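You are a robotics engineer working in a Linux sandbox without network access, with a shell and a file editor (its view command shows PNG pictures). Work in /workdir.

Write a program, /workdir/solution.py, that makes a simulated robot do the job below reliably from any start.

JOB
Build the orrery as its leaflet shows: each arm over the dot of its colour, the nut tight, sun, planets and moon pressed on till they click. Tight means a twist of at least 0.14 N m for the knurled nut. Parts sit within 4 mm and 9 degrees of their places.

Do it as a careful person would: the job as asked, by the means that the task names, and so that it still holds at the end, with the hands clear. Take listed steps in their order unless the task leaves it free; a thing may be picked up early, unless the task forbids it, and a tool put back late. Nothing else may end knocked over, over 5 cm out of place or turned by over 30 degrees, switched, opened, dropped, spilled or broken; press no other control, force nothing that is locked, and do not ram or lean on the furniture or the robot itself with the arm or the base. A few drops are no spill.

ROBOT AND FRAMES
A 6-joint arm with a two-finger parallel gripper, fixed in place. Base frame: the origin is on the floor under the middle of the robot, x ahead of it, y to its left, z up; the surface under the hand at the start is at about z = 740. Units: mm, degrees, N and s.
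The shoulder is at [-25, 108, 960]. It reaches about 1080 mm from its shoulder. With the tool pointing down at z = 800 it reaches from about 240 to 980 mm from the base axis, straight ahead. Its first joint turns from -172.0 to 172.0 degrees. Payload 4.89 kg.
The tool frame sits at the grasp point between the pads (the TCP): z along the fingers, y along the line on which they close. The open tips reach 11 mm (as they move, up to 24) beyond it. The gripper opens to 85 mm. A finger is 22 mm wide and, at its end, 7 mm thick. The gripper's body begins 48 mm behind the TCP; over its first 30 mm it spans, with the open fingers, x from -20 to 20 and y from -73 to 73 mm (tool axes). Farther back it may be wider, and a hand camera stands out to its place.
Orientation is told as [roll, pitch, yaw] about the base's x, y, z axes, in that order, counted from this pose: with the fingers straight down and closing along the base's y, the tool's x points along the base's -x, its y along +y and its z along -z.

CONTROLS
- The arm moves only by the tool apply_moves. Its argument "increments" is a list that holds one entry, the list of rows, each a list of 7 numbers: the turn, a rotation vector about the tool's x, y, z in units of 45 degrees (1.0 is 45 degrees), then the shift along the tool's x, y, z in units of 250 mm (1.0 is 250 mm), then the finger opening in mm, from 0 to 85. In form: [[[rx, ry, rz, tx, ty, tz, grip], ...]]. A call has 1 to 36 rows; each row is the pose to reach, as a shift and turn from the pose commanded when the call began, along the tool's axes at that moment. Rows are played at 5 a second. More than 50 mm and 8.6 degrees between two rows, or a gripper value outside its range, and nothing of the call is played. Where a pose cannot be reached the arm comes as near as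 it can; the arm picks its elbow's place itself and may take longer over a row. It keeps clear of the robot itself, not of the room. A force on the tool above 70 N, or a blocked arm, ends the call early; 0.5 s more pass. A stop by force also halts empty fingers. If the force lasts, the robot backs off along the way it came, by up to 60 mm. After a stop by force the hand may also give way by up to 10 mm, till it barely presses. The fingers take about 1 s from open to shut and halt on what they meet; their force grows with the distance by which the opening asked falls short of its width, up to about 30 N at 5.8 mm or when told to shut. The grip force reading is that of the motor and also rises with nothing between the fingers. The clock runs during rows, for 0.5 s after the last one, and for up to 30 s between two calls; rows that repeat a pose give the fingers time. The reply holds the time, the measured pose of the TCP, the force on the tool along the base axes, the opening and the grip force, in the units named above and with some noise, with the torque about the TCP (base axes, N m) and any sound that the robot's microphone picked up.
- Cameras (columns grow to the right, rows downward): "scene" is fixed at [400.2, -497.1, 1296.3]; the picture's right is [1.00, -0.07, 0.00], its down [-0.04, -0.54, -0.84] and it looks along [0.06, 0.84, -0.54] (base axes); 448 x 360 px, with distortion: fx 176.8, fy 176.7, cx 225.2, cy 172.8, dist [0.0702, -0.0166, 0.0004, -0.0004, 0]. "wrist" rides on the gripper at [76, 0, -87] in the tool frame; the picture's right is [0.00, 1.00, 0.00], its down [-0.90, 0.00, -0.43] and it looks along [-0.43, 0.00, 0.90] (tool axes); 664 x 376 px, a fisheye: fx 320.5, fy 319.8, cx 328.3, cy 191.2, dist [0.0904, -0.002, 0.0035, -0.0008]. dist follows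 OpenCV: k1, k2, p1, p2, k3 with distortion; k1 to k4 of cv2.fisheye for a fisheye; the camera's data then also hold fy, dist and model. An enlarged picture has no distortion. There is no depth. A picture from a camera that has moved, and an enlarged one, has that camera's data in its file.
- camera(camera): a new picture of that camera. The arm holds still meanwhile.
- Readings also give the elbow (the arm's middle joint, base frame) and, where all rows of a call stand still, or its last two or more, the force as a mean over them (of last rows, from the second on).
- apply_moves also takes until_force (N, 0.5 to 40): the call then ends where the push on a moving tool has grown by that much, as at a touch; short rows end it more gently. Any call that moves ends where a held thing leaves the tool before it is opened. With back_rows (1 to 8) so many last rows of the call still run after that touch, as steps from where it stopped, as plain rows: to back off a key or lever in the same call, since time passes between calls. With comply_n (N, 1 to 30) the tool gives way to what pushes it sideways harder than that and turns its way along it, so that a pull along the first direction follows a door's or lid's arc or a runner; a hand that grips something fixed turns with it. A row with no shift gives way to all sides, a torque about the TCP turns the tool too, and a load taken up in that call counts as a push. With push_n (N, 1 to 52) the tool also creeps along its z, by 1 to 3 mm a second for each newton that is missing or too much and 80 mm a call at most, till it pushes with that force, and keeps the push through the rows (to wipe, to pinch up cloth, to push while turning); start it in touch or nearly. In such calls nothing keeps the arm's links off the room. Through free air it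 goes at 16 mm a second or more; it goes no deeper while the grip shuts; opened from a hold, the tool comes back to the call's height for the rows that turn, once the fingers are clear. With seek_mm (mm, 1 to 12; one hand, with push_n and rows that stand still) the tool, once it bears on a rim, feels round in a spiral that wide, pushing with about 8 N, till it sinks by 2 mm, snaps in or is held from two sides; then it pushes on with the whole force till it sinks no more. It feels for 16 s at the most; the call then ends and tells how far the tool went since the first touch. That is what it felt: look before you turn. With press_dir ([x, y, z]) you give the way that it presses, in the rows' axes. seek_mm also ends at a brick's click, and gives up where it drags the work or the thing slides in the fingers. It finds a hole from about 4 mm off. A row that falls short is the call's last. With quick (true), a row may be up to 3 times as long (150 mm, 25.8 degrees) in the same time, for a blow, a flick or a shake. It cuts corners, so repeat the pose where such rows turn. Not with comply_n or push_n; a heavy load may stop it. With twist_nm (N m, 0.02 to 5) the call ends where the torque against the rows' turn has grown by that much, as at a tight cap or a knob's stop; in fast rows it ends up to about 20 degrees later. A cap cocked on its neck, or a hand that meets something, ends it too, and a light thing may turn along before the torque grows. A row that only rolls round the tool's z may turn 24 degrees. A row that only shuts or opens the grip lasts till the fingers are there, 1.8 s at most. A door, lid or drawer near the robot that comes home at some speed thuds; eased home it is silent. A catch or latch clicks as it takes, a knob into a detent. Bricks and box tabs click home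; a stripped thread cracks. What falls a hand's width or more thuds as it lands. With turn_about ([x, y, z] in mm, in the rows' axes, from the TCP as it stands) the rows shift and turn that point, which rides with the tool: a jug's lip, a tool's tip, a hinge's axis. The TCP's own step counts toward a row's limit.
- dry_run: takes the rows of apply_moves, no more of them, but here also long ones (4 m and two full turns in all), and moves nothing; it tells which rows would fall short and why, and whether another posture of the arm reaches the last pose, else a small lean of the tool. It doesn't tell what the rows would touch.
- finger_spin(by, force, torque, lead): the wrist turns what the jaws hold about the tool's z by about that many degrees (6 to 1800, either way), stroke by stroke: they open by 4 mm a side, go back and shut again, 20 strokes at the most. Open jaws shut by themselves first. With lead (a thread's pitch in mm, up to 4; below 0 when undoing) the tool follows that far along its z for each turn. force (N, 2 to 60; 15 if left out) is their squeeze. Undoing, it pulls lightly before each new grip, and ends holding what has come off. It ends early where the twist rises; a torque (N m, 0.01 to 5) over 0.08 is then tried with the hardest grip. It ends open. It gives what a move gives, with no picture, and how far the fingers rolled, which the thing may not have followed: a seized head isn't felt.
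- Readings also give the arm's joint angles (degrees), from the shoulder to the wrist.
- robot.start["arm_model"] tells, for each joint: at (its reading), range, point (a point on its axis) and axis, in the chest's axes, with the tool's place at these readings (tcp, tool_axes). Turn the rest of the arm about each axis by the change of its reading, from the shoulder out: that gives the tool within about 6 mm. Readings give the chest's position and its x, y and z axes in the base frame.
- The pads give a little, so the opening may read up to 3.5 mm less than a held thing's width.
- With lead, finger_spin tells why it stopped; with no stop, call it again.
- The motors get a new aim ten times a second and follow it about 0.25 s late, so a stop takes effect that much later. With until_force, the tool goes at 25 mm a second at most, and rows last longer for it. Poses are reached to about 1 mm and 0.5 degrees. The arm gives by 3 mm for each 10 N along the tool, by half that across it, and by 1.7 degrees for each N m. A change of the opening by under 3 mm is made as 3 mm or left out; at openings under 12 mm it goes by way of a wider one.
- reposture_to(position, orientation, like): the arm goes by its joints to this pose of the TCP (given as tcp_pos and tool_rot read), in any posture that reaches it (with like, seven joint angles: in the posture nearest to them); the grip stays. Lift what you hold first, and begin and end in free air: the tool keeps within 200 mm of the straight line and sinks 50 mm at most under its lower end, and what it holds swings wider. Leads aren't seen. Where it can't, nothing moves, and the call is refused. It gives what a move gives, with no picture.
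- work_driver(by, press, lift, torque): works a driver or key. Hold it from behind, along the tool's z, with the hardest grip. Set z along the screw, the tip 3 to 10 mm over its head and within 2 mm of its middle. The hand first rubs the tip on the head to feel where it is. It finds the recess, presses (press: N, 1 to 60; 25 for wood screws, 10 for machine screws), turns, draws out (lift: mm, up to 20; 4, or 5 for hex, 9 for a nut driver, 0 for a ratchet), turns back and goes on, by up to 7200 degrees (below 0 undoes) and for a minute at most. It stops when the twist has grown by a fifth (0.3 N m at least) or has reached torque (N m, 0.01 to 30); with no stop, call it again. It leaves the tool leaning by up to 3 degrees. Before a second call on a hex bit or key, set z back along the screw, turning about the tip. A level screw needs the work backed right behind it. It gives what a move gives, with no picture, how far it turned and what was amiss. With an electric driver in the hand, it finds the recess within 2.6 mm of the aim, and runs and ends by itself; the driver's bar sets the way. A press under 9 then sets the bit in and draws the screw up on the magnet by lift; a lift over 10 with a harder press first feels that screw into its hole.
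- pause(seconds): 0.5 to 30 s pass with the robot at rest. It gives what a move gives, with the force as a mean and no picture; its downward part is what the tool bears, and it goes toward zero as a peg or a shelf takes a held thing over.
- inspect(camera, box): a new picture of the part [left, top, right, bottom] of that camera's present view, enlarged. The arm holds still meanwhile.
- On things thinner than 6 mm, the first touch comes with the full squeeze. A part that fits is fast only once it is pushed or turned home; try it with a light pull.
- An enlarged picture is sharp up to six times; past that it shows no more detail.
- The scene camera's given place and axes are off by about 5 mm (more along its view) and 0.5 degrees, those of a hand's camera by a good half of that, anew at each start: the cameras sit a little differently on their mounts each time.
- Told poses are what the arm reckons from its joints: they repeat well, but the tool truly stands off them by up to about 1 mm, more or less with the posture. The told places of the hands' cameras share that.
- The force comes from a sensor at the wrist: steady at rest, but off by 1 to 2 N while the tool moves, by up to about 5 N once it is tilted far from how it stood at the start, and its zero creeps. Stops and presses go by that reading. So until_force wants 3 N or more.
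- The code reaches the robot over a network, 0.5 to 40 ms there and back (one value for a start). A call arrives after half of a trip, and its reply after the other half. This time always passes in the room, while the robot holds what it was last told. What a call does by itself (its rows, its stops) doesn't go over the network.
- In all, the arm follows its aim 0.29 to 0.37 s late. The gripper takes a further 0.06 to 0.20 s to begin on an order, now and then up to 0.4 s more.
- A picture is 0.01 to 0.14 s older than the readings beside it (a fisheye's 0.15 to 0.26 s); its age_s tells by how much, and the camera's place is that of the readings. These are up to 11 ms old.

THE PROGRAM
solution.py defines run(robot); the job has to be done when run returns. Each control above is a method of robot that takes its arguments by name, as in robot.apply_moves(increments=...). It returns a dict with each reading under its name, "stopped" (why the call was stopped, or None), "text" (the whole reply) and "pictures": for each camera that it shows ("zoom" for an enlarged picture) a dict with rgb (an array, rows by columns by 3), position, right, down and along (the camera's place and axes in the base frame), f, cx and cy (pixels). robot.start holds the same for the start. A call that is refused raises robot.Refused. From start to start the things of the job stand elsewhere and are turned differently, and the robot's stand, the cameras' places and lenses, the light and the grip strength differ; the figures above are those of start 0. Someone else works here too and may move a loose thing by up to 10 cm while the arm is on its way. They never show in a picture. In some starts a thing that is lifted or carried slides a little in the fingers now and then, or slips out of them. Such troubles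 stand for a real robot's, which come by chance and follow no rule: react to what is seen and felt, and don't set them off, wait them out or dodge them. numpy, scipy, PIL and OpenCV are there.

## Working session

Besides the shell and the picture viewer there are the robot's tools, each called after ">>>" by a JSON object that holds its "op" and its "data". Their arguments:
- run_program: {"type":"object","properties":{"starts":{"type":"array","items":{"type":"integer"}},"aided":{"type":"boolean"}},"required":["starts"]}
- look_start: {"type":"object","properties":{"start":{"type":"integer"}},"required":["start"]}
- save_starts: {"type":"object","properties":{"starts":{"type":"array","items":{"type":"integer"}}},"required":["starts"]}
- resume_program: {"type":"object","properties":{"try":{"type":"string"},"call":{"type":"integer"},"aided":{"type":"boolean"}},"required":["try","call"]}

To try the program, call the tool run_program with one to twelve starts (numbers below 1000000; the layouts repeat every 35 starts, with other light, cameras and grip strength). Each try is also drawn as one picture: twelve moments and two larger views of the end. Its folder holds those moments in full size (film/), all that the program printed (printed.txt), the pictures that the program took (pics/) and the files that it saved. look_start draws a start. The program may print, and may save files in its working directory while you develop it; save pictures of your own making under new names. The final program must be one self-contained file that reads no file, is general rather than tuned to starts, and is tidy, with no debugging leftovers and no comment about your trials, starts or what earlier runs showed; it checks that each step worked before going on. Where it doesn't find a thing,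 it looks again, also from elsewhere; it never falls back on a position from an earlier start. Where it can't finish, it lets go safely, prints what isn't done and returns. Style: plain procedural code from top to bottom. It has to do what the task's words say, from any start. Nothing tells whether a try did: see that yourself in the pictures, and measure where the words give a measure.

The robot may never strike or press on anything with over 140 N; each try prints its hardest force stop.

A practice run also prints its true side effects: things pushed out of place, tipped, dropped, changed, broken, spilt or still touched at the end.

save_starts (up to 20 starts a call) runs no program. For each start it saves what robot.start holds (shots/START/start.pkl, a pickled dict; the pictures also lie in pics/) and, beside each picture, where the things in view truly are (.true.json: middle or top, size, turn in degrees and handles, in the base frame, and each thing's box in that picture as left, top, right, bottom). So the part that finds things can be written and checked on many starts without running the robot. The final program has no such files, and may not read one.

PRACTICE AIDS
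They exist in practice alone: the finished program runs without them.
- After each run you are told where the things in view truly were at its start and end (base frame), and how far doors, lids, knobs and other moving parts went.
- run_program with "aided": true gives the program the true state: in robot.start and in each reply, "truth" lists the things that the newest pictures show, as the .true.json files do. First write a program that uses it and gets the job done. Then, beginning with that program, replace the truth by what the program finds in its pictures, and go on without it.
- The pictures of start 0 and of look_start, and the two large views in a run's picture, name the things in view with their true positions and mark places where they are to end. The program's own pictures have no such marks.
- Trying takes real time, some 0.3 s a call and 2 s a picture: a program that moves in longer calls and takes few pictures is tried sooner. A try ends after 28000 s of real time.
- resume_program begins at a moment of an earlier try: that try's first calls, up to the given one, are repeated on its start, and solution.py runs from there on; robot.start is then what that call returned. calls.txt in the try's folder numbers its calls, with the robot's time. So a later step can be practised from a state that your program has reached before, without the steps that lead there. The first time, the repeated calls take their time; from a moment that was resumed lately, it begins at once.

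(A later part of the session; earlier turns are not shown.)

```bash
cd /workdir && grep -n "blur" solution.py; sed -n 1,140p solution.py
```

```text
498:            blur = 0.45 * length(grid[0, 1] - grid[0, 0]) * view.focal[0] / (view.eye[2] - grid[0, 0, 2])
499:            if blur > 1:
500:                image = cv2.GaussianBlur(image, (0, 0), blur)
937:def edge_field(view, blur):
938:    """For twelve directions, how clear an edge across each lies within about blur mm of each pixel, from 0 to 255."""
939:    if getattr(view, "blur", None) != blur:
942:        direction, size = np.degrees(np.arctan2(sine, cosine)) / 2, blur * view.focal[0] / (view.eye[2] - TABLE)
946:        view.blur = blur
950:def pose_scores(views, part, at, axes, blur):
961:            marks = np.where(seen, edge_field(view, blur)[direction, row, column] / 255, 0.3 * outlines[..., 6])
979:def evolve(views, part, at, axes, blur):
980:    """Varies guessed poses by about blur mm and keeps the twenty best, the best first."""
982:    spread = 0.8 * blur * (np.arange(len(parents)) % 25 > 0)[:, None] * state.random.normal(size=(len(parents), 6))
986:    best = np.argsort(-pose_scores(views, part, at, axes, blur))[:20]
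1099:    for blur in (2.0, 1.4, 1.0, 0.7, 0.5):
1100:        groups = [evolve(views, part, at, axes, blur) for at, axes in groups]
"""Builds the orrery: gear, six arms, nut, then sun, planets and moon.

Lengths are in mm and angles in degrees, in the robot's base frame. A pose of the tool is a
position p and a matrix R whose columns are the tool's axes.
"""
from copy import copy
from functools import lru_cache
from types import SimpleNamespace as Record

import cv2
import numpy as np
from scipy.optimize import least_squares, linear_sum_assignment
from scipy.spatial import ConvexHull, KDTree
from scipy.spatial.transform import Rotation

UP = np.array([0.0, 0.0, 1.0])
TOOL_DOWN = np.diag([-1.0, 1.0, -1.0])

TABLE = 740.0
DIAL, SEAT, HEX_TOP, PIN_TOP, THREAD_TOP = TABLE + np.array([23.0, 40.0, 125.0, 142.0, 145.0])
BASE_RADIUS, DOT_CIRCLE, DOT_RADIUS = 78.0, 47.0, 8.5
HUB_RADIUS, HOLE_FLATS, BAR_HEIGHT, FOOT_RADIUS = 13.0, 12.4, 4.0, 10.5
POST_RADIUS, COLLAR_RADIUS, SLEEVE, PIN_LENGTH = 2.5, 6.0, 9.6, 8.5

# The arms in the leaflet's order: how far out their posts stand, and how high they are.
ARMS = {"purple": (142.0, 92.0), "orange": (122.0, 80.0), "red": (102.0, 68.0),
        "blue": (84.5, 56.0), "green": (68.0, 43.0), "black": (52.0, 31.0)}
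MOON_POST = 116.0
# The spheres: colour and radius of the ball.
SPHERES = {"black planet": ("black", 7.0), "green planet": ("green", 10.0), "moon": ("white", 6.0),
           "blue planet": ("blue", 10.5), "red planet": ("red", 8.0), "orange planet": ("orange", 15.0),
           "purple planet": ("purple", 11.0), "sun": ("yellow", 18.0)}

state = Record()


class Trouble(Exception):
    """A step that did not work; the text says why."""


# ---------------------------------------------------------------- geometry

def unit(v):
    v = np.asarray(v, float)
    return v / np.maximum(np.linalg.norm(v, axis=-1, keepdims=True), 1e-12)


def length(v):
    return np.linalg.norm(v, axis=-1)


def heading(degrees):
    """The level unit vector(s) at this bearing."""
    a = np.radians(degrees)
    return np.stack([np.cos(a), np.sin(a), np.zeros_like(a)], -1)


def bearing(v):
    return np.degrees(np.arctan2(v[1], v[0]))


def wrapped(degrees, period=360.0):
    return (degrees + period / 2) % period - period / 2


def turn(axis, degrees):
    return Rotation.from_rotvec(unit(axis) * degrees, degrees=True).as_matrix()


def angle_between(a, b):
    return np.degrees(np.arccos(np.clip(unit(a) @ unit(b), -1, 1)))


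def swing(a, b):
    """The smallest rotation that takes direction a to direction b."""
    return turn(np.cross(a, b), angle_between(a, b))


def at_height(p, z):
    return np.array([p[0], p[1], z], float)


def tool_frame(yaw, lean=0.0):
    """Fingers down, the camera looking towards yaw; a positive lean takes the camera up over the tips."""
    return turn(UP, yaw) @ turn([0, 1, 0], lean) @ TOOL_DOWN


# ---------------------------------------------------------------- the arm

def read_arm_model(start):
    """Link lengths and joint ranges of the arm."""
    model = start["arm_model"]
    point = np.array(model["point"]) + start["chest position"]
    side = np.array(model["axis"][1])
    down = np.array(model["tool_axes"])[:, 2]
    wrist = point[6] + down * ((point[5] - point[6]) @ down)

    def flat(v):
        return length(v - side * (v @ side))

    return Record(origin=point[0], upper=flat(point[3] - point[1]), fore=flat(point[4] - point[3]),
                  knuckle=flat(wrist - point[4]), offset=(wrist - point[0]) @ side,
                  inset=(wrist - point[4]) @ side,
                  hand=length(np.array(model["tcp"]) + start["chest position"] - wrist),
                  ranges=np.array(model["range"])[[0, 1, 3, 4, 5, 6]])


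def posture(p, R):
    """Joint angles for a pose, the slack left in reach, and points along the wrist and forearm."""
    arm, z = state.arm, R[:, 2]
    wrist = p - arm.hand * z
    v = wrist - arm.origin
    pan = bearing(v) - np.degrees(np.arcsin(min(1.0, arm.offset / max(length(v[:2]), 1e-6))))
    out, side = heading(pan), heading(pan + 90)
    ahead = unit(np.cross(z, side))
    knuckle = wrist - arm.knuckle * ahead
    far, high = (knuckle - arm.origin) @ out, knuckle[2] - arm.origin[2]
    span = np.hypot(far, high)
    bend = np.arccos(np.clip((span ** 2 - arm.upper ** 2 - arm.fore ** 2) / (2 * arm.upper * arm.fore), -1, 1))
    lift = np.arctan2(far, high) - np.arctan2(arm.fore * np.sin(bend), arm.upper + arm.fore * np.cos(bend))
    pitch = np.degrees(lift + bend - np.arctan2(ahead @ out, ahead[2])) + 90
    roll = np.degrees(np.arctan2(np.cross(ahead, -R[:, 0]) @ z, -R[:, 0] @ ahead))
    joints = np.array([pan, np.degrees(lift), np.degrees(bend), pitch, angle_between(z, side), roll])
    elbow = arm.origin + arm.upper * (np.sin(lift) * out + np.cos(lift) * UP) + (arm.offset - arm.inset) * side
    return Record(joints=joints, slack=arm.upper + arm.fore - span,
                  chain=np.array([wrist, knuckle, knuckle - arm.inset * side, elbow]))


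def pan_of(point):
    return bearing(point - state.arm.origin)


def reachable(p, R, slack=6.0):
    pose = posture(p, R)
    low, high = state.arm.ranges.T
    margin = np.array([3, 3, 3, 3, 3, 2.5])
    clear_of_stand = length((p - state.arm.origin)[:2]) > np.interp(pan_of(p), [45, 75], [300, 375])
    return bool(pose.slack > slack and clear_of_stand and np.all(pose.joints > low + margin)
                and np.all(pose.joints < high - margin) and 18 < pose.joints[4] < 162)
```

>>> {"op": "run_program", "data": {"starts": [19,20,21,23,25,26,29,31]}}

```text
start 19: the program ran to its end; ended at 1878 s after 710 calls; force stops 0; side effects: none; picture: runs/029_start19/film.png
truly, at the start (base frame, mm): orrery base middle [699.0, 282.0, 812.0], turned -45.0 degrees; gear wheel middle [795.0, 408.0, 745.0], turned 8.0 degrees; purple arm middle [588.0, 395.0, 786.0], turned 45.0 degrees; orange arm middle [457.0, 428.0, 780.0], turned 56.0 degrees; red arm middle [663.0, 572.0, 774.0], turned 76.0 degrees; blue arm middle [559.0, 436.0, 768.0], turned 41.0 degrees; green arm middle [579.0, 227.0, 762.0], turned -28.0 degrees; black arm middle [750.0, 474.0, 756.0], turned -141.0 degrees; purple planet middle [860.0, 226.0, 755.0], turned -159.0 degrees; orange planet middle [1000.0, 249.0, 753.0], turned -56.0 degrees; red planet middle [833.0, 397.0, 747.0], turned 24.0 degrees; white moon middle [872.0, 292.0, 746.0], turned 154.0 degrees; green planet middle [696.0, 93.0, 748.0], turned 56.0 degrees; knurled nut middle [649.0, 82.0, 746.0], turned -137.0 degrees; yellow sun middle [985.0, 81.0, 756.0], turned -68.0 degrees; green candle middle [382.0, 523.0, 795.0], turned -45.0 degrees
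truly, at the end (base frame, mm): orrery base middle [699.0, 282.0, 812.0], turned -45.0 degrees; gear wheel middle [699.0, 282.0, 785.0], turned 14.0 degrees; purple arm middle [721.0, 349.0, 835.0], turned 73.0 degrees; orange arm middle [742.0, 239.0, 841.0], turned -46.0 degrees; red arm middle [652.0, 270.0, 850.0], turned -166.0 degrees; blue arm middle [753.0, 295.0, 852.0], turned 13.0 degrees; green arm middle [677.0, 306.0, 860.0], turned 134.0 degrees; black arm middle [691.0, 258.0, 866.0], turned -108.0 degrees; purple planet middle [743.0, 419.0, 887.0], turned -106.0 degrees; orange planet middle [787.0, 195.0, 891.0], turned -169.0 degrees; red planet middle [602.0, 257.0, 890.0], turned -166.0 degrees; blue planet middle [783.0, 302.0, 886.0], turned 12.0 degrees; white moon middle [814.0, 309.0, 881.0], turned 153.0 degrees; green planet middle [653.0, 332.0, 888.0], turned -145.0 degrees; black planet middle [683.0, 233.0, 886.0], turned -58.0 degrees; knurled nut middle [699.0, 282.0, 869.0], turned -119.0 degrees
Black planet: it is hemmed in, so others go first.
Black planet: the hand met something on its way down.
Black planet: the hand met something on its way down.
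Black planet: the hand met something on its way down.
The orrery is built.

start 20: the program ran to its end; ended at 1667 s after 634 calls; force stops 0; side effects: none; picture: runs/029_start20/film.png
truly, at the start (base frame, mm): orrery base middle [642.0, 298.0, 812.0], turned -44.0 degrees; gear wheel middle [603.0, 102.0, 745.0], turned 66.0 degrees; purple arm middle [556.0, 439.0, 786.0], turned 47.0 degrees; orange arm middle [463.0, 538.0, 780.0], turned 62.0 degrees; red arm middle [384.0, 159.0, 774.0], turned -84.0 degrees; blue arm middle [522.0, 479.0, 768.0], turned 48.0 degrees; green arm middle [475.0, 246.0, 762.0], turned -85.0 degrees; black arm middle [677.0, 463.0, 756.0], turned 87.0 degrees; purple planet middle [557.0, 177.0, 755.0], turned -39.0 degrees; orange planet middle [912.0, 225.0, 766.0], turned 137.0 degrees; red planet middle [696.0, 66.0, 747.0], turned 34.0 degrees; blue planet middle [835.0, 256.0, 760.0], turned 14.0 degrees; white moon middle [691.0, 170.0, 746.0], turned 47.0 degrees; green planet middle [796.0, 293.0, 748.0], turned 83.0 degrees; black planet middle [735.0, 109.0, 746.0], turned 136.0 degrees; knurled nut middle [732.0, 384.0, 746.0], turned -53.0 degrees
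truly, at the end (base frame, mm): orrery base middle [642.0, 298.0, 812.0], turned -44.0 degrees; gear wheel middle [642.0, 298.0, 785.0], turned 140.0 degrees; purple arm middle [661.0, 366.0, 835.0], turned 75.0 degrees; orange arm middle [686.0, 256.0, 841.0], turned -44.0 degrees; red arm middle [595.0, 284.0, 849.0], turned -164.0 degrees; blue arm middle [696.0, 312.0, 852.0], turned 15.0 degrees; green arm middle [619.0, 321.0, 860.0], turned 135.0 degrees; black arm middle [635.0, 274.0, 866.0], turned -106.0 degrees; purple planet middle [681.0, 436.0, 888.0], turned -59.0 degrees; orange planet middle [732.0, 213.0, 891.0], turned -106.0 degrees; red planet middle [546.0, 270.0, 889.0], turned 119.0 degrees; blue planet middle [725.0, 320.0, 886.0], turned 55.0 degrees; white moon middle [756.0, 328.0, 881.0], turned 116.0 degrees; green planet middle [594.0, 346.0, 889.0], turned 162.0 degrees; black planet middle [627.0, 248.0, 886.0], turned 36.0 degrees; knurled nut middle [642.0, 298.0, 869.0], turned -16.0 degrees
Orange planet: it is hemmed in, so others go first.
Blue planet: it is hemmed in, so others go first.
The orrery is built.

start 21: the program ran to its end; ended at 2186 s after 835 calls; force stops 0; side effects: none; picture: runs/029_start21/film.png
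truly, at the start (base frame, mm): orrery base middle [721.0, 205.0, 812.0], turned -45.0 degrees; gear wheel middle [813.0, 292.0, 745.0], turned -136.0 degrees; purple arm middle [582.0, 315.0, 786.0], turned 38.0 degrees; orange arm middle [492.0, 202.0, 780.0], turned -65.0 degrees; red arm middle [505.0, 484.0, 774.0], turned 83.0 degrees; blue arm middle [620.0, 502.0, 768.0], turned -49.0 degrees; green arm middle [720.0, 365.0, 762.0], turned -44.0 degrees; black arm middle [643.0, 293.0, 756.0], turned -139.0 degrees; purple planet middle [645.0, 41.0, 755.0], turned -36.0 degrees; orange planet middle [827.0, -65.0, 753.0], turned -75.0 degrees; red planet middle [835.0, 342.0, 749.0], turned 157.0 degrees; white moon middle [861.0, 136.0, 746.0], turned -136.0 degrees; green planet middle [746.0, 35.0, 748.0], turned -158.0 degrees; knurled nut middle [747.0, -25.0, 746.0], turned 53.0 degrees; yellow sun middle [889.0, 197.0, 756.0], turned -81.0 degrees; small black knob middle [899.0, -105.0, 750.0], turned -5.0 degrees
truly, at the end (base frame, mm): orrery base middle [721.0, 205.0, 812.0], turned -45.0 degrees; gear wheel middle [721.0, 205.0, 785.0], turned 135.0 degrees; purple arm middle [743.0, 272.0, 835.0], turned 72.0 degrees; orange arm middle [765.0, 164.0, 841.0], turned -44.0 degrees; red arm middle [674.0, 192.0, 850.0], turned -165.0 degrees; blue arm middle [775.0, 219.0, 852.0], turned 15.0 degrees; green arm middle [698.0, 229.0, 860.0], turned 135.0 degrees; black arm middle [714.0, 182.0, 866.0], turned -108.0 degrees; purple planet middle [766.0, 342.0, 887.0], turned 24.0 degrees; orange planet middle [811.0, 120.0, 891.0], turned 78.0 degrees; red planet middle [625.0, 179.0, 889.0], turned 118.0 degrees; blue planet middle [804.0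, 226.0, 886.0], turned 119.0 degrees; white moon middle [835.0, 234.0, 881.0], turned 163.0 degrees; green planet middle [674.0, 254.0, 889.0], turned -38.0 degrees; black planet middle [705.0, 156.0, 886.0], turned 80.0 degrees; knurled nut middle [721.0, 205.0, 869.0], turned 94.0 degrees
Red planet: it is hemmed in, so others go first.
Blue planet: it is hemmed in, so others go first.
Black planet: it is hemmed in, so others go first.
Green arm: the green arm is no longer in the fingers.
Blue planet: the blue planet did not slide down its pin.
The orrery is built.

start 23: the program ran to its end; ended at 337 s after 171 calls; force stops 0; side effects: none; picture: runs/029_start23/film.png
truly, at the start (base frame, mm): orrery base middle [650.0, 276.0, 812.0], turned -45.0 degrees; gear wheel middle [523.0, 113.0, 745.0], turned 1.0 degrees; purple arm middle [442.0, 245.0, 786.0], turned 162.0 degrees; orange arm middle [430.0, 500.0, 780.0], turned 30.0 degrees; red arm middle [503.0, 630.0, 774.0], turned 175.0 degrees; blue arm middle [557.0, 359.0, 768.0], turned 52.0 degrees; green arm middle [625.0, 454.0, 762.0], turned -50.0 degrees; black arm middle [787.0, 225.0, 756.0], turned -138.0 degrees; purple planet middle [654.0, 79.0, 755.0], turned -20.0 degrees; orange planet middle [894.0, 241.0, 753.0], turned -144.0 degrees; red planet middle [541.0, 152.0, 747.0], turned -98.0 degrees; blue planet middle [619.0, 155.0, 749.0], turned 21.0 degrees; green planet middle [761.0, 364.0, 748.0], turned -152.0 degrees; black planet middle [815.0, 345.0, 746.0], turned -91.0 degrees; knurled nut middle [736.0, 158.0, 746.0], turned 19.0 degrees; yellow sun middle [793.0, 131.0, 767.0], turned 43.0 degrees
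truly, at the end (base frame, mm): orrery base middle [650.0, 276.0, 812.0], turned -45.0 degrees; gear wheel middle [523.0, 113.0, 745.0], turned 1.0 degrees; purple arm middle [442.0, 245.0, 786.0], turned 162.0 degrees; orange arm middle [430.0, 500.0, 780.0], turned 30.0 degrees; red arm middle [503.0, 630.0, 774.0], turned 175.0 degrees; blue arm middle [557.0, 359.0, 768.0], turned 52.0 degrees; green arm middle [625.0, 454.0, 762.0], turned -50.0 degrees; black arm middle [787.0, 225.0, 756.0], turned -138.0 degrees; purple planet middle [654.0, 79.0, 755.0], turned -20.0 degrees; orange planet middle [699.0, 23.0, 759.0], turned -164.0 degrees; red planet middle [475.0, 182.0, 747.0], turned 118.0 degrees; blue planet middle [619.0, 155.0, 749.0], turned 21.0 degrees; white moon middle [697.0, 125.0, 746.0], turned 63.0 degrees; green planet middle [761.0, 364.0, 748.0], turned -152.0 degrees; black planet middle [815.0, 345.0, 746.0], turned -91.0 degrees; knurled nut middle [736.0, 158.0, 746.0], turned 19.0 degrees
Sun: it is hemmed in, so others go first.
Red planet: the hand met something on its way down.
Blue planet: the arm was stopped on its way.
Moon: the arm was stopped on its way.
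Green planet: the arm was stopped on its way.
Black planet: the arm was stopped on its way.
Sun: the arm was stopped on its way.
Sun: the arm was stopped on its way.
Sun: the arm was stopped on its way.
Red planet: the arm was stopped on its way.
Red planet: the arm was stopped on its way.
Red planet: the arm was stopped on its way.
Blue planet: the arm was stopped on its way.
Blue planet: the arm was stopped on its way.
Blue planet: the arm was stopped on its way.
Moon: the arm was stopped on its way.
Moon: the arm was stopped on its way.
Moon: the arm was stopped on its way.
Green planet: the arm was stopped on its way.
Green planet: the arm was stopped on its way.
Green planet: the arm was stopped on its way.
Black planet: the arm was stopped on its way.
Black planet: the arm was stopped on its way.
Black planet: the arm was stopped on its way.
Nut: the arm was stopped on its way.
Nut: the arm was stopped on its way.
Nut: the arm was stopped on its way.
Black planet: the arm was stopped on its way.
Black planet: the arm was stopped on its way.
Black planet: the arm was stopped on its way.
Green planet: the arm was stopped on its way.
Green planet: the arm was stopped on its way.
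Green planet: the arm was stopped on its way.
Moon: the arm was stopped on its way.
Moon: the arm was stopped on its way.
Moon: the arm was stopped on its way.
Blue planet: the arm was stopped on its way.
Blue planet: the arm was stopped on its way.
Blue planet: the arm was stopped on its way.
Sun: the arm was stopped on its way.
Sun: the arm was stopped on its way.
Sun: the arm was stopped on its way.
Gear: the arm was stopped on its way.
Gear: the arm was stopped on its way.
Gear: the arm was stopped on its way.
Gear: the arm was stopped on its way.
Gear: the arm was stopped on its way.
Gear: the arm was stopped on its way.
Gear: the arm was stopped on its way.
Not mounted: gear, purple arm, orange arm, red arm, blue arm, green arm, black arm, nut, black planet, green planet, moon, blue planet, red planet, orange planet, purple planet, sun.

start 25: the program ran to its end; ended at 1625 s after 615 calls; force stops 0; side effects: none; picture: runs/029_start25/film.png
truly, at the start (base frame, mm): orrery base middle [686.0, 240.0, 812.0], turned -45.0 degrees; gear wheel middle [981.0, 50.0, 745.0], turned 40.0 degrees; purple arm middle [690.0, 453.0, 786.0], turned -69.0 degrees; orange arm middle [506.0, 435.0, 780.0], turned 73.0 degrees; red arm middle [362.0, 364.0, 774.0], turned 82.0 degrees; blue arm middle [493.0, 290.0, 768.0], turned -54.0 degrees; green arm middle [548.0, 82.0, 762.0], turned -36.0 degrees; black arm middle [615.0, 361.0, 756.0], turned -146.0 degrees; purple planet middle [755.0, 40.0, 767.0], turned 1.0 degrees; orange planet middle [849.0, 152.0, 764.0], turned -133.0 degrees; red planet middle [802.0, 298.0, 747.0], turned -110.0 degrees; blue planet middle [730.0, -1.0, 749.0], turned -50.0 degrees; white moon middle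 [735.0, 121.0, 746.0], turned 66.0 degrees; green planet middle [675.0, 100.0, 748.0], turned -141.0 degrees; black planet middle [993.0, 199.0, 746.0], turned -39.0 degrees; knurled nut middle [901.0, 267.0, 746.0], turned 97.0 degrees
truly, at the end (base frame, mm): orrery base middle [686.0, 240.0, 812.0], turned -45.0 degrees; gear wheel middle [686.0, 240.0, 785.0], turned 134.0 degrees; purple arm middle [707.0, 308.0, 835.0], turned 73.0 degrees; orange arm middle [729.0, 198.0, 841.0], turned -45.0 degrees; red arm middle [638.0, 229.0, 850.0], turned -166.0 degrees; blue arm middle [740.0, 254.0, 852.0], turned 14.0 degrees; green arm middle [663.0, 264.0, 860.0], turned 135.0 degrees; black arm middle [678.0, 217.0, 866.0], turned -108.0 degrees; purple planet middle [728.0, 377.0, 887.0], turned -100.0 degrees; orange planet middle [774.0, 153.0, 891.0], turned 31.0 degrees; red planet middle [589.0, 216.0, 890.0], turned 114.0 degrees; blue planet middle [769.0, 261.0, 886.0], turned -107.0 degrees; white moon middle [800.0, 269.0, 881.0], turned -154.0 degrees; green planet middle [638.0, 289.0, 889.0], turned 118.0 degrees; black planet middle [670.0, 191.0, 886.0], turned 62.0 degrees; knurled nut middle [686.0, 240.0, 869.0], turned 53.0 degrees
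Orange planet: it is hemmed in, so others go first.
The orrery is built.

start 26: the program ran to its end; ended at 1903 s after 713 calls; force stops 0; side effects: none; picture: runs/029_start26/film.png
truly, at the start (base frame, mm): orrery base middle [615.0, 311.0, 812.0], turned -45.0 degrees; gear wheel middle [528.0, 153.0, 745.0], turned -157.0 degrees; purple arm middle [522.0, 404.0, 786.0], turned 43.0 degrees; orange arm middle [408.0, 214.0, 780.0], turned -40.0 degrees; red arm middle [463.0, 629.0, 774.0], turned -125.0 degrees; blue arm middle [540.0, 515.0, 768.0], turned 47.0 degrees; green arm middle [691.0, 477.0, 762.0], turned 145.0 degrees; black arm middle [401.0, 463.0, 756.0], turned -117.0 degrees; purple planet middle [771.0, 187.0, 767.0], turned 77.0 degrees; orange planet middle [615.0, 116.0, 753.0], turned 86.0 degrees; red planet middle [852.0, 268.0, 758.0], turned -59.0 degrees; blue planet middle [519.0, 143.0, 758.0], turned -45.0 degrees; white moon middle [685.0, 15.0, 746.0], turned 75.0 degrees; green planet middle [773.0, 400.0, 748.0], turned -71.0 degrees; black planet middle [720.0, 245.0, 746.0], turned -109.0 degrees; knurled nut middle [799.0, 335.0, 746.0], turned -148.0 degrees
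truly, at the end (base frame, mm): orrery base middle [615.0, 311.0, 812.0], turned -45.0 degrees; gear wheel middle [615.0, 311.0, 785.0], turned -101.0 degrees; purple arm middle [635.0, 379.0, 835.0], turned 74.0 degrees; orange arm middle [658.0, 269.0, 841.0], turned -45.0 degrees; red arm middle [568.0, 298.0, 850.0], turned -165.0 degrees; blue arm middle [669.0, 324.0, 852.0], turned 14.0 degrees; green arm middle [593.0, 335.0, 860.0], turned 134.0 degrees; black arm middle [607.0, 288.0, 866.0], turned -109.0 degrees; purple planet middle [656.0, 449.0, 887.0], turned -63.0 degrees; orange planet middle [704.0, 225.0, 891.0], turned -36.0 degrees; red planet middle [519.0, 285.0, 889.0], turned 86.0 degrees; blue planet middle [699.0, 331.0, 886.0], turned 14.0 degrees; white moon middle [730.0, 339.0, 881.0], turned 121.0 degrees; green planet middle [568.0, 361.0, 889.0], turned 89.0 degrees; black planet middle [599.0, 262.0, 886.0], turned 29.0 degrees; knurled nut middle [615.0, 311.0, 869.0], turned -146.0 degrees
Sun: it is hemmed in, so others go first.
Red planet: it is hemmed in, so others go first.
Orange arm: the orange arm is no longer in the fingers.
Red arm: the red arm is no longer in the fingers.
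Nut: the fingers did not close on the nut.
The orrery is built.

start 29: the program ran to its end; ended at 2181 s after 860 calls; force stops 0; side effects: none; picture: runs/029_start29/film.png
truly, at the start (base frame, mm): orrery base middle [686.0, 240.0, 812.0], turned -45.0 degrees; gear wheel middle [614.0, 115.0, 745.0], turned -128.0 degrees; purple arm middle [505.0, 355.0, 786.0], turned 142.0 degrees; orange arm middle [521.0, 497.0, 780.0], turned -136.0 degrees; red arm middle [334.0, 381.0, 774.0], turned 34.0 degrees; blue arm middle [424.0, 179.0, 768.0], turned -84.0 degrees; green arm middle [675.0, 489.0, 762.0], turned -122.0 degrees; black arm middle [751.0, 366.0, 756.0], turned 50.0 degrees; purple planet middle [890.0, 171.0, 767.0], turned 171.0 degrees; orange planet middle [800.0, -30.0, 753.0], turned -49.0 degrees; red planet middle [802.0, 188.0, 759.0], turned 161.0 degrees; blue planet middle [731.0, 1.0, 749.0], turned 174.0 degrees; white moon middle [592.0, 62.0, 746.0], turned -88.0 degrees; green planet middle [798.0, 282.0, 748.0], turned -117.0 degrees; black planet middle [881.0, 255.0, 746.0], turned 120.0 degrees; knurled nut middle [549.0, 192.0, 746.0], turned -74.0 degrees
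truly, at the end (base frame, mm): orrery base middle [686.0, 240.0, 812.0], turned -45.0 degrees; gear wheel middle [686.0, 240.0, 785.0], turned -42.0 degrees; purple arm middle [706.0, 308.0, 835.0], turned 74.0 degrees; orange arm middle [729.0, 198.0, 841.0], turned -45.0 degrees; red arm middle [639.0, 227.0, 850.0], turned -165.0 degrees; blue arm middle [740.0, 253.0, 852.0], turned 14.0 degrees; green arm middle [663.0, 264.0, 861.0], turned 134.0 degrees; black arm middle [678.0, 217.0, 866.0], turned -108.0 degrees; purple planet middle [727.0, 378.0, 888.0], turned 171.0 degrees; orange planet middle [775.0, 154.0, 890.0], turned -147.0 degrees; red planet middle [590.0, 214.0, 890.0], turned -24.0 degrees; blue planet middle [769.0, 260.0, 886.0], turned 160.0 degrees; white moon middle [800.0, 268.0, 881.0], turned -63.0 degrees; green planet middle [639.0, 289.0, 889.0], turned -97.0 degrees; black planet middle [670.0, 191.0, 886.0], turned 116.0 degrees; knurled nut middle [686.0, 240.0, 869.0], turned -57.0 degrees
Sun: it is hemmed in, so others go first.
Red planet: it is hemmed in, so others go first.
Gear: the hand met something on its way down.
Gear: the hand met something on its way down.
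Gear: the hand met something on its way down.
Gear: the hand met something on its way down.
Gear: the hand met something on its way down.
The orrery is built.

start 31: the program ran to its end; ended at 1704 s after 679 calls; force stops 0; side effects: none; picture: runs/029_start31/film.png
truly, at the start (base frame, mm): orrery base middle [670.0, 261.0, 812.0], turned -48.0 degrees; gear wheel middle [634.0, -69.0, 745.0], turned -24.0 degrees; purple arm middle [460.0, 233.0, 786.0], turned -45.0 degrees; orange arm middle [292.0, 305.0, 780.0], turned -139.0 degrees; red arm middle [469.0, 643.0, 774.0], turned -144.0 degrees; blue arm middle [444.0, 437.0, 768.0], turned 22.0 degrees; green arm middle [614.0, 426.0, 762.0], turned -38.0 degrees; black arm middle [582.0, 366.0, 756.0], turned -75.0 degrees; purple planet middle [612.0, 117.0, 755.0], turned -64.0 degrees; orange planet middle [721.0, 49.0, 753.0], turned 3.0 degrees; red planet middle [929.0, 81.0, 747.0], turned 107.0 degrees; blue planet middle [961.0, 183.0, 749.0], turned -60.0 degrees; white moon middle [706.0, 118.0, 746.0], turned 31.0 degrees; green planet middle [750.0, 400.0, 748.0], turned 17.0 degrees; black planet middle [514.0, 277.0, 746.0], turned -77.0 degrees; knurled nut middle [918.0, 242.0, 746.0], turned -155.0 degrees
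truly, at the end (base frame, mm): orrery base middle [670.0, 261.0, 812.0], turned -48.0 degrees; gear wheel middle [670.0, 261.0, 785.0], turned -106.0 degrees; purple arm middle [693.0, 327.0, 835.0], turned 71.0 degrees; orange arm middle [710.0, 216.0, 841.0], turned -48.0 degrees; red arm middle [622.0, 250.0, 850.0], turned -168.0 degrees; blue arm middle [724.0, 271.0, 852.0], turned 11.0 degrees; green arm middle [648.0, 286.0, 860.0], turned 131.0 degrees; black arm middle [661.0, 238.0, 866.0], turned -111.0 degrees; purple planet middle [718.0, 396.0, 888.0], turned 115.0 degrees; orange planet middle [753.0, 169.0, 891.0], turned -32.0 degrees; red planet middle [572.0, 239.0, 889.0], turned -112.0 degrees; blue planet middle [754.0, 276.0, 886.0], turned 118.0 degrees; white moon middle [785.0, 282.0, 881.0], turned -28.0 degrees; green planet middle [625.0, 312.0, 889.0], turned 116.0 degrees; black planet middle [651.0, 212.0, 886.0], turned 107.0 degrees; knurled nut middle [670.0, 261.0, 869.0], turned -179.0 degrees
Sun: it is hemmed in, so others go first.
The orrery is built.
```

```bash
cd /workdir && ls runs/029_start23 runs/029_start23/film | head -40; sed -n 60,135p runs/029_start23/calls.txt | cut -c1-330
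```

```text
runs/029_start23:
calls.txt
film
film.png
pics
printed.txt
solution.py

runs/029_start23/film:
00_0s.png
01_21s.png
02_41s.png
03_81s.png
04_103s.png
05_124s.png
06_143s.png
07_171s.png
08_202s.png
09_247s.png
10_294s.png
11_337s.png
60 107.3 s apply_moves
61 109.0 s apply_moves
62 109.1 s inspect
63 116.9 s apply_moves
64 122.0 s apply_moves
65 124.1 s apply_moves
66 125.8 s apply_moves
67 129.8 s apply_moves
68 134.2 s apply_moves
69 135.5 s apply_moves
70 138.0 s apply_moves
71 139.5 s apply_moves
72 142.7 s apply_moves
73 142.7 s inspect
74 146.2 s apply_moves
75 146.2 s inspect
76 154.2 s apply_moves
77 159.3 s apply_moves
78 160.8 s apply_moves
79 162.4 s apply_moves
80 166.8 s apply_moves
81 171.2 s apply_moves
82 171.2 s inspect
83 173.2 s apply_moves
84 175.6 s apply_moves
85 177.1 s apply_moves
86 180.3 s apply_moves
87 180.3 s inspect
88 183.8 s apply_moves
89 183.8 s inspect
90 189.7 s apply_moves
91 189.8 s inspect
92 192.1 s apply_moves
93 192.1 s inspect
94 202.5 s apply_moves
95 204.3 s apply_moves
96 209.5 s apply_moves
97 211.0 s apply_moves
98 212.7 s apply_moves
99 219.5 s apply_moves
100 223.9 s apply_moves
101 225.2 s apply_moves
102 227.9 s apply_moves
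103 229.1 s apply_moves
104 231.7 s apply_moves
105 231.8 s inspect
106 235.3 s apply_moves
107 235.3 s inspect
108 241.9 s apply_moves
109 247.1 s apply_moves
110 248.8 s apply_moves
111 250.4 s apply_moves
112 253.0 s apply_moves
113 257.4 s apply_moves
114 258.6 s apply_moves
115 261.2 s apply_moves
116 262.6 s apply_moves
117 265.2 s apply_moves
118 265.3 s inspect
119 268.8 s apply_moves
120 268.8 s inspect
121 278.8 s apply_moves
122 280.1 s apply_moves
123 284.0 s apply_moves
124 285.6 s apply_moves
125 286.6 s apply_moves
126 287.6 s apply_moves
127 288.6 s apply_moves
128 289.6 s apply_moves
129 290.6 s apply_moves
130 291.6 s apply_moves
131 292.6 s apply_moves
132 293.6 s apply_moves
133 294.6 s apply_moves
134 295.6 s apply_moves
135 296.7 s apply_moves
```

View /workdir/runs/029_start23/film.png

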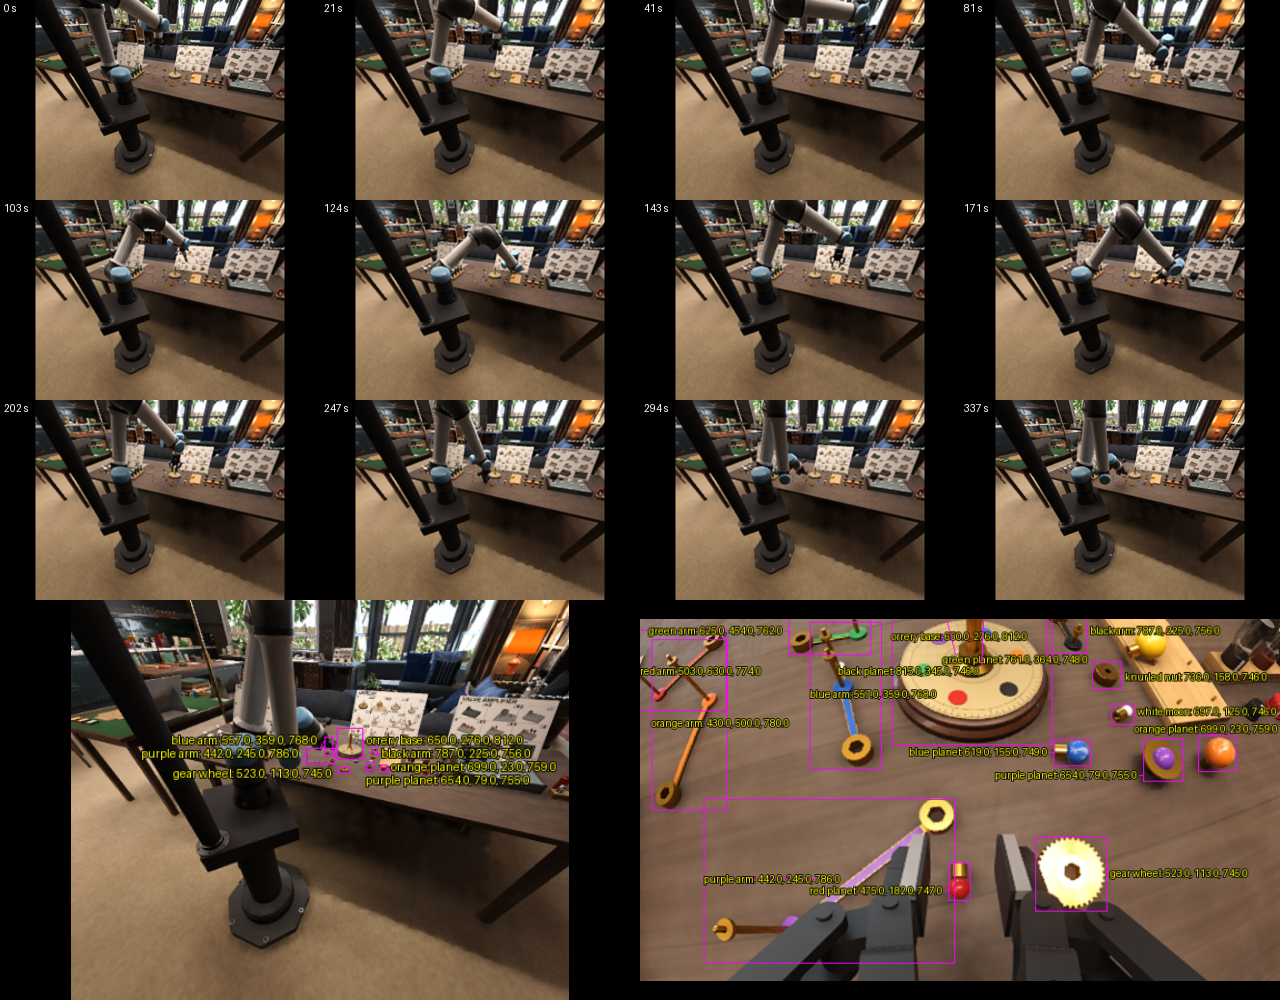

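```bash
cd /workdir && cp solution.py /tmp/final_029.py && cp -r src src_029 && sed -n 140,330p solution.py
```

```text
def between(p0, R0, p1, R1, share):
    """A pose on the straight way between two poses, on which the last joint turns evenly."""
    p = p0 + (p1 - p0) * share
    R = turn(np.cross(R0[:, 2], R1[:, 2]), angle_between(R0[:, 2], R1[:, 2]) * share) @ R0
    roll = posture(p0, R0).joints[5] * (1 - share) + posture(p1, R1).joints[5] * share
    return p, turn(R[:, 2], roll - posture(p, R).joints[5]) @ R


def take_readings(reply, asked=None):
    """Notes a reply, and where the arm now aims: near the asked pose if it got there, else where it stands."""
    state.reply = reply
    state.p = np.array(reply["tcp_pos"], float)
    state.R = Rotation.from_euler("xyz", reply["tool_rot"], degrees=True).as_matrix() @ TOOL_DOWN
    state.width = reply["grip_width"]
    state.heard += str(reply.get("heard", ""))
    state.aim = state.p, state.R
    if asked is not None and length(asked[0] - state.p) < 1.6:
        slip = Rotation.from_matrix(state.R @ asked[1].T).as_rotvec()
        state.aim = asked[0] + 0.25 * (state.p - asked[0]), Rotation.from_rotvec(0.4 * slip).as_matrix() @ asked[1]
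    return reply


def play(poses, **options):
    """Plays poses, one a row. Tells whether all of them were played."""
    p0, R0 = state.aim
    rows = [[*Rotation.from_matrix(R0.T @ R).as_rotvec(degrees=True) / 45, *R0.T @ (p - p0) / 250, state.grip]
            for p, R in poses]
    if "press_dir" in options:
        options["press_dir"] = (R0.T @ options["press_dir"]).tolist()
    reply = state.robot.apply_moves(increments=[np.array(rows).tolist()], **options)
    done = not reply["stopped"] and "out of reach" not in reply["text"]
    take_readings(reply, poses[-1] if done and "push_n" not in options and "comply_n" not in options else None)
    part = state.held
    if part and state.width < 1:
        part.at, part.fell, state.held = at_height(state.p, TABLE), True, None
        raise Trouble(f"the {part.name} is no longer in the fingers")
    if part and "left the tool" in reply["text"]:
        stand(4)
    return done


def straight_way(p0, R0, p1, R1, step):
    """Poses on the way between two poses, both included, at most step mm and one row's turn apart."""
    count = max(1, int(np.ceil(length(p1 - p0) / step)))
    while True:
        poses = [between(p0, R0, p1, R1, i / count) for i in range(count + 1)]
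        largest = np.degrees(max(Rotation.from_matrix(a[1].T @ b[1]).magnitude() for a, b in zip(poses, poses[1:])))
        if largest < 7.8:
            return poses
        count = int(count * largest / 7.8) + 1


def follow(poses, **options):
    """Plays any number of poses and comes to rest at the last. Tells whether it got there."""
    return all(play(poses[i:i + 34] + poses[i:i + 34][-1:] * 2, **options) for i in range(0, len(poses), 34))


def move(p, R=None, step=45.0, **options):
    return follow(straight_way(*state.aim, p, state.aim[1] if R is None else R, step)[1:], **options)


def stand(rows, **options):
    return play([state.aim] * rows, **options)


def set_grip(width):
    state.grip = float(np.clip(width, 0, 85))
    stand(2)


def tip_reach(width):
    """How far the fingertips stand out beyond the tool's point at this opening."""
    return np.sqrt(57.5 ** 2 - (width / 2 - 5.5) ** 2) - 33.0


# ---------------------------------------------------------------- pictures

def as_view(picture):
    """A picture with its camera's place, corrected for how the camera sits on its mount."""
    view = Record(rgb=picture["rgb"], told=picture, centre=np.array([picture["cx"], picture["cy"]]),
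                  focal=np.array([picture["f"], picture.get("fy", picture["f"])]),
                  dist=picture.get("dist"), p=state.p, R=state.R, width=state.width)
    remount(view, state.mount)
    return view


def remount(view, mount):
    axes = np.array([view.told["right"], view.told["down"], view.told["along"]], float).T
    view.eye = view.told["position"] + axes @ mount[:3]
    view.axes = axes @ Rotation.from_rotvec(mount[3:], degrees=True).as_matrix()


def fisheye_radius(angle, k):
    return angle * (1 + angle ** 2 * (k[0] + angle ** 2 * (k[1] + angle ** 2 * (k[2] + angle ** 2 * k[3]))))


def project(view, points):
    """Pixels (column, row) of points."""
    v = (points - view.eye) @ view.axes
    if view.dist is None:
        return v[..., :2] / np.maximum(v[..., 2:], 1e-3) * view.focal + view.centre
    off = np.maximum(length(v[..., :2]), 1e-9)
    radius = fisheye_radius(np.minimum(np.arctan2(off, v[..., 2]), 1.4), view.dist)
    return v[..., :2] * (radius / off)[..., None] * view.focal + view.centre


def rays(view, pixels):
    """Unit directions in which pixels look."""
    flat = (np.asarray(pixels, float) - view.centre) / view.focal
    off = np.maximum(length(flat), 1e-9)
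    if view.dist is not None:
        angles = np.linspace(0, 1.4, 400)
        flat = flat * (np.tan(np.interp(off, fisheye_radius(angles, view.dist), angles)) / off)[..., None]
    return unit(np.concatenate([flat, np.ones_like(flat[..., :1])], -1) @ view.axes.T)


def on_level(view, pixels, z):
    """The points at height z that pixels show."""
    d = rays(view, pixels)
    return view.eye + d * ((z - view.eye[2]) / np.minimum(d[..., 2:], -1e-3))


def sample(image, pixels):
    """Image values at pixels, which may lie between whole ones."""
    flat = np.asarray(pixels, np.float32).reshape(-1, 2)
    padded = np.resize(flat, ((len(flat) // 1024 + 1) * 1024, 2)).reshape(-1, 1024, 2)
    values = cv2.remap(image, padded, None, cv2.INTER_LINEAR, borderMode=cv2.BORDER_REPLICATE)
    return values.reshape(-1, *image.shape[2:])[:len(flat)].reshape(np.shape(pixels)[:-1] + image.shape[2:])


def in_picture(view, pixels, margin=0.0):
    size = np.array(view.rgb.shape[1::-1])
    return np.all((pixels >= margin) & (pixels <= size - 1 - margin), -1)


def read_camera(start):
    """The wrist camera's lens and its told place on the tool."""
    view = as_view(start["pictures"]["wrist"])
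    return Record(centre=view.centre, focal=view.focal, dist=view.dist, rgb=view.rgb,
                  eye=state.R.T @ (view.eye - state.p), axes=state.R.T @ view.axes)


def camera_at(p, R):
    """The wrist camera as it would stand with the tool at this pose."""
    lens = state.lens
    return Record(centre=lens.centre, focal=lens.focal, dist=lens.dist, rgb=lens.rgb,
                  eye=p + R @ lens.eye, axes=R @ lens.axes)


def wide_view():
    return as_view(state.robot.camera(camera="wrist")["pictures"]["wrist"])


def close_view(point, radius):
    """An enlarged picture of all within radius of a point."""
    camera = camera_at(state.p, state.R)
    half = min(max(camera.focal[0] * radius / length(point - camera.eye), 40), 185)
    size = np.array(camera.rgb.shape[1::-1])
    middle = np.clip(project(camera, point), half, size - half)
    box = [int(round(v)) for v in (*(middle - half), *(middle + half))]
    return as_view(state.robot.inspect(camera="wrist", box=box)["pictures"]["zoom"])


def viewing_pose(point, distance, yaw, lean, raised=0.0):
    """The pose from which the camera sees point, raised by so many degrees from the picture's middle."""
    R = tool_frame(yaw, lean)
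    sight = state.lens.axes @ [0, -np.sin(np.radians(raised)), np.cos(np.radians(raised))]
    return point - R @ (state.lens.eye + sight * distance), R


# ---------------------------------------------------------------- fitting outlines to pictures
# An outline is an array of rows [x, y, z, tx, ty, tz, shown]: points on an edge, its direction there,
# and 0 where the thing itself hides the point.

def across(axis):
    """Two unit vectors square to axis and to each other."""
    first = unit(np.cross(axis, [0.31, 0.93, 0.17]))
    return first, np.cross(unit(axis), first)


def circle(centre, radius, axis=UP, count=40):
    u, v = across(axis)
    a = np.linspace(0, 2 * np.pi, count, endpoint=False)[:, None]
    cos, sin = np.cos(a), np.sin(a)
    return np.hstack([centre + radius * (cos * u + sin * v), cos * v - sin * u, np.ones_like(a)])


def line(a, b, count=8):
    return np.hstack([np.linspace(a, b, count), np.tile([*unit(np.subtract(b, a)), 1.0], (count, 1))])
```

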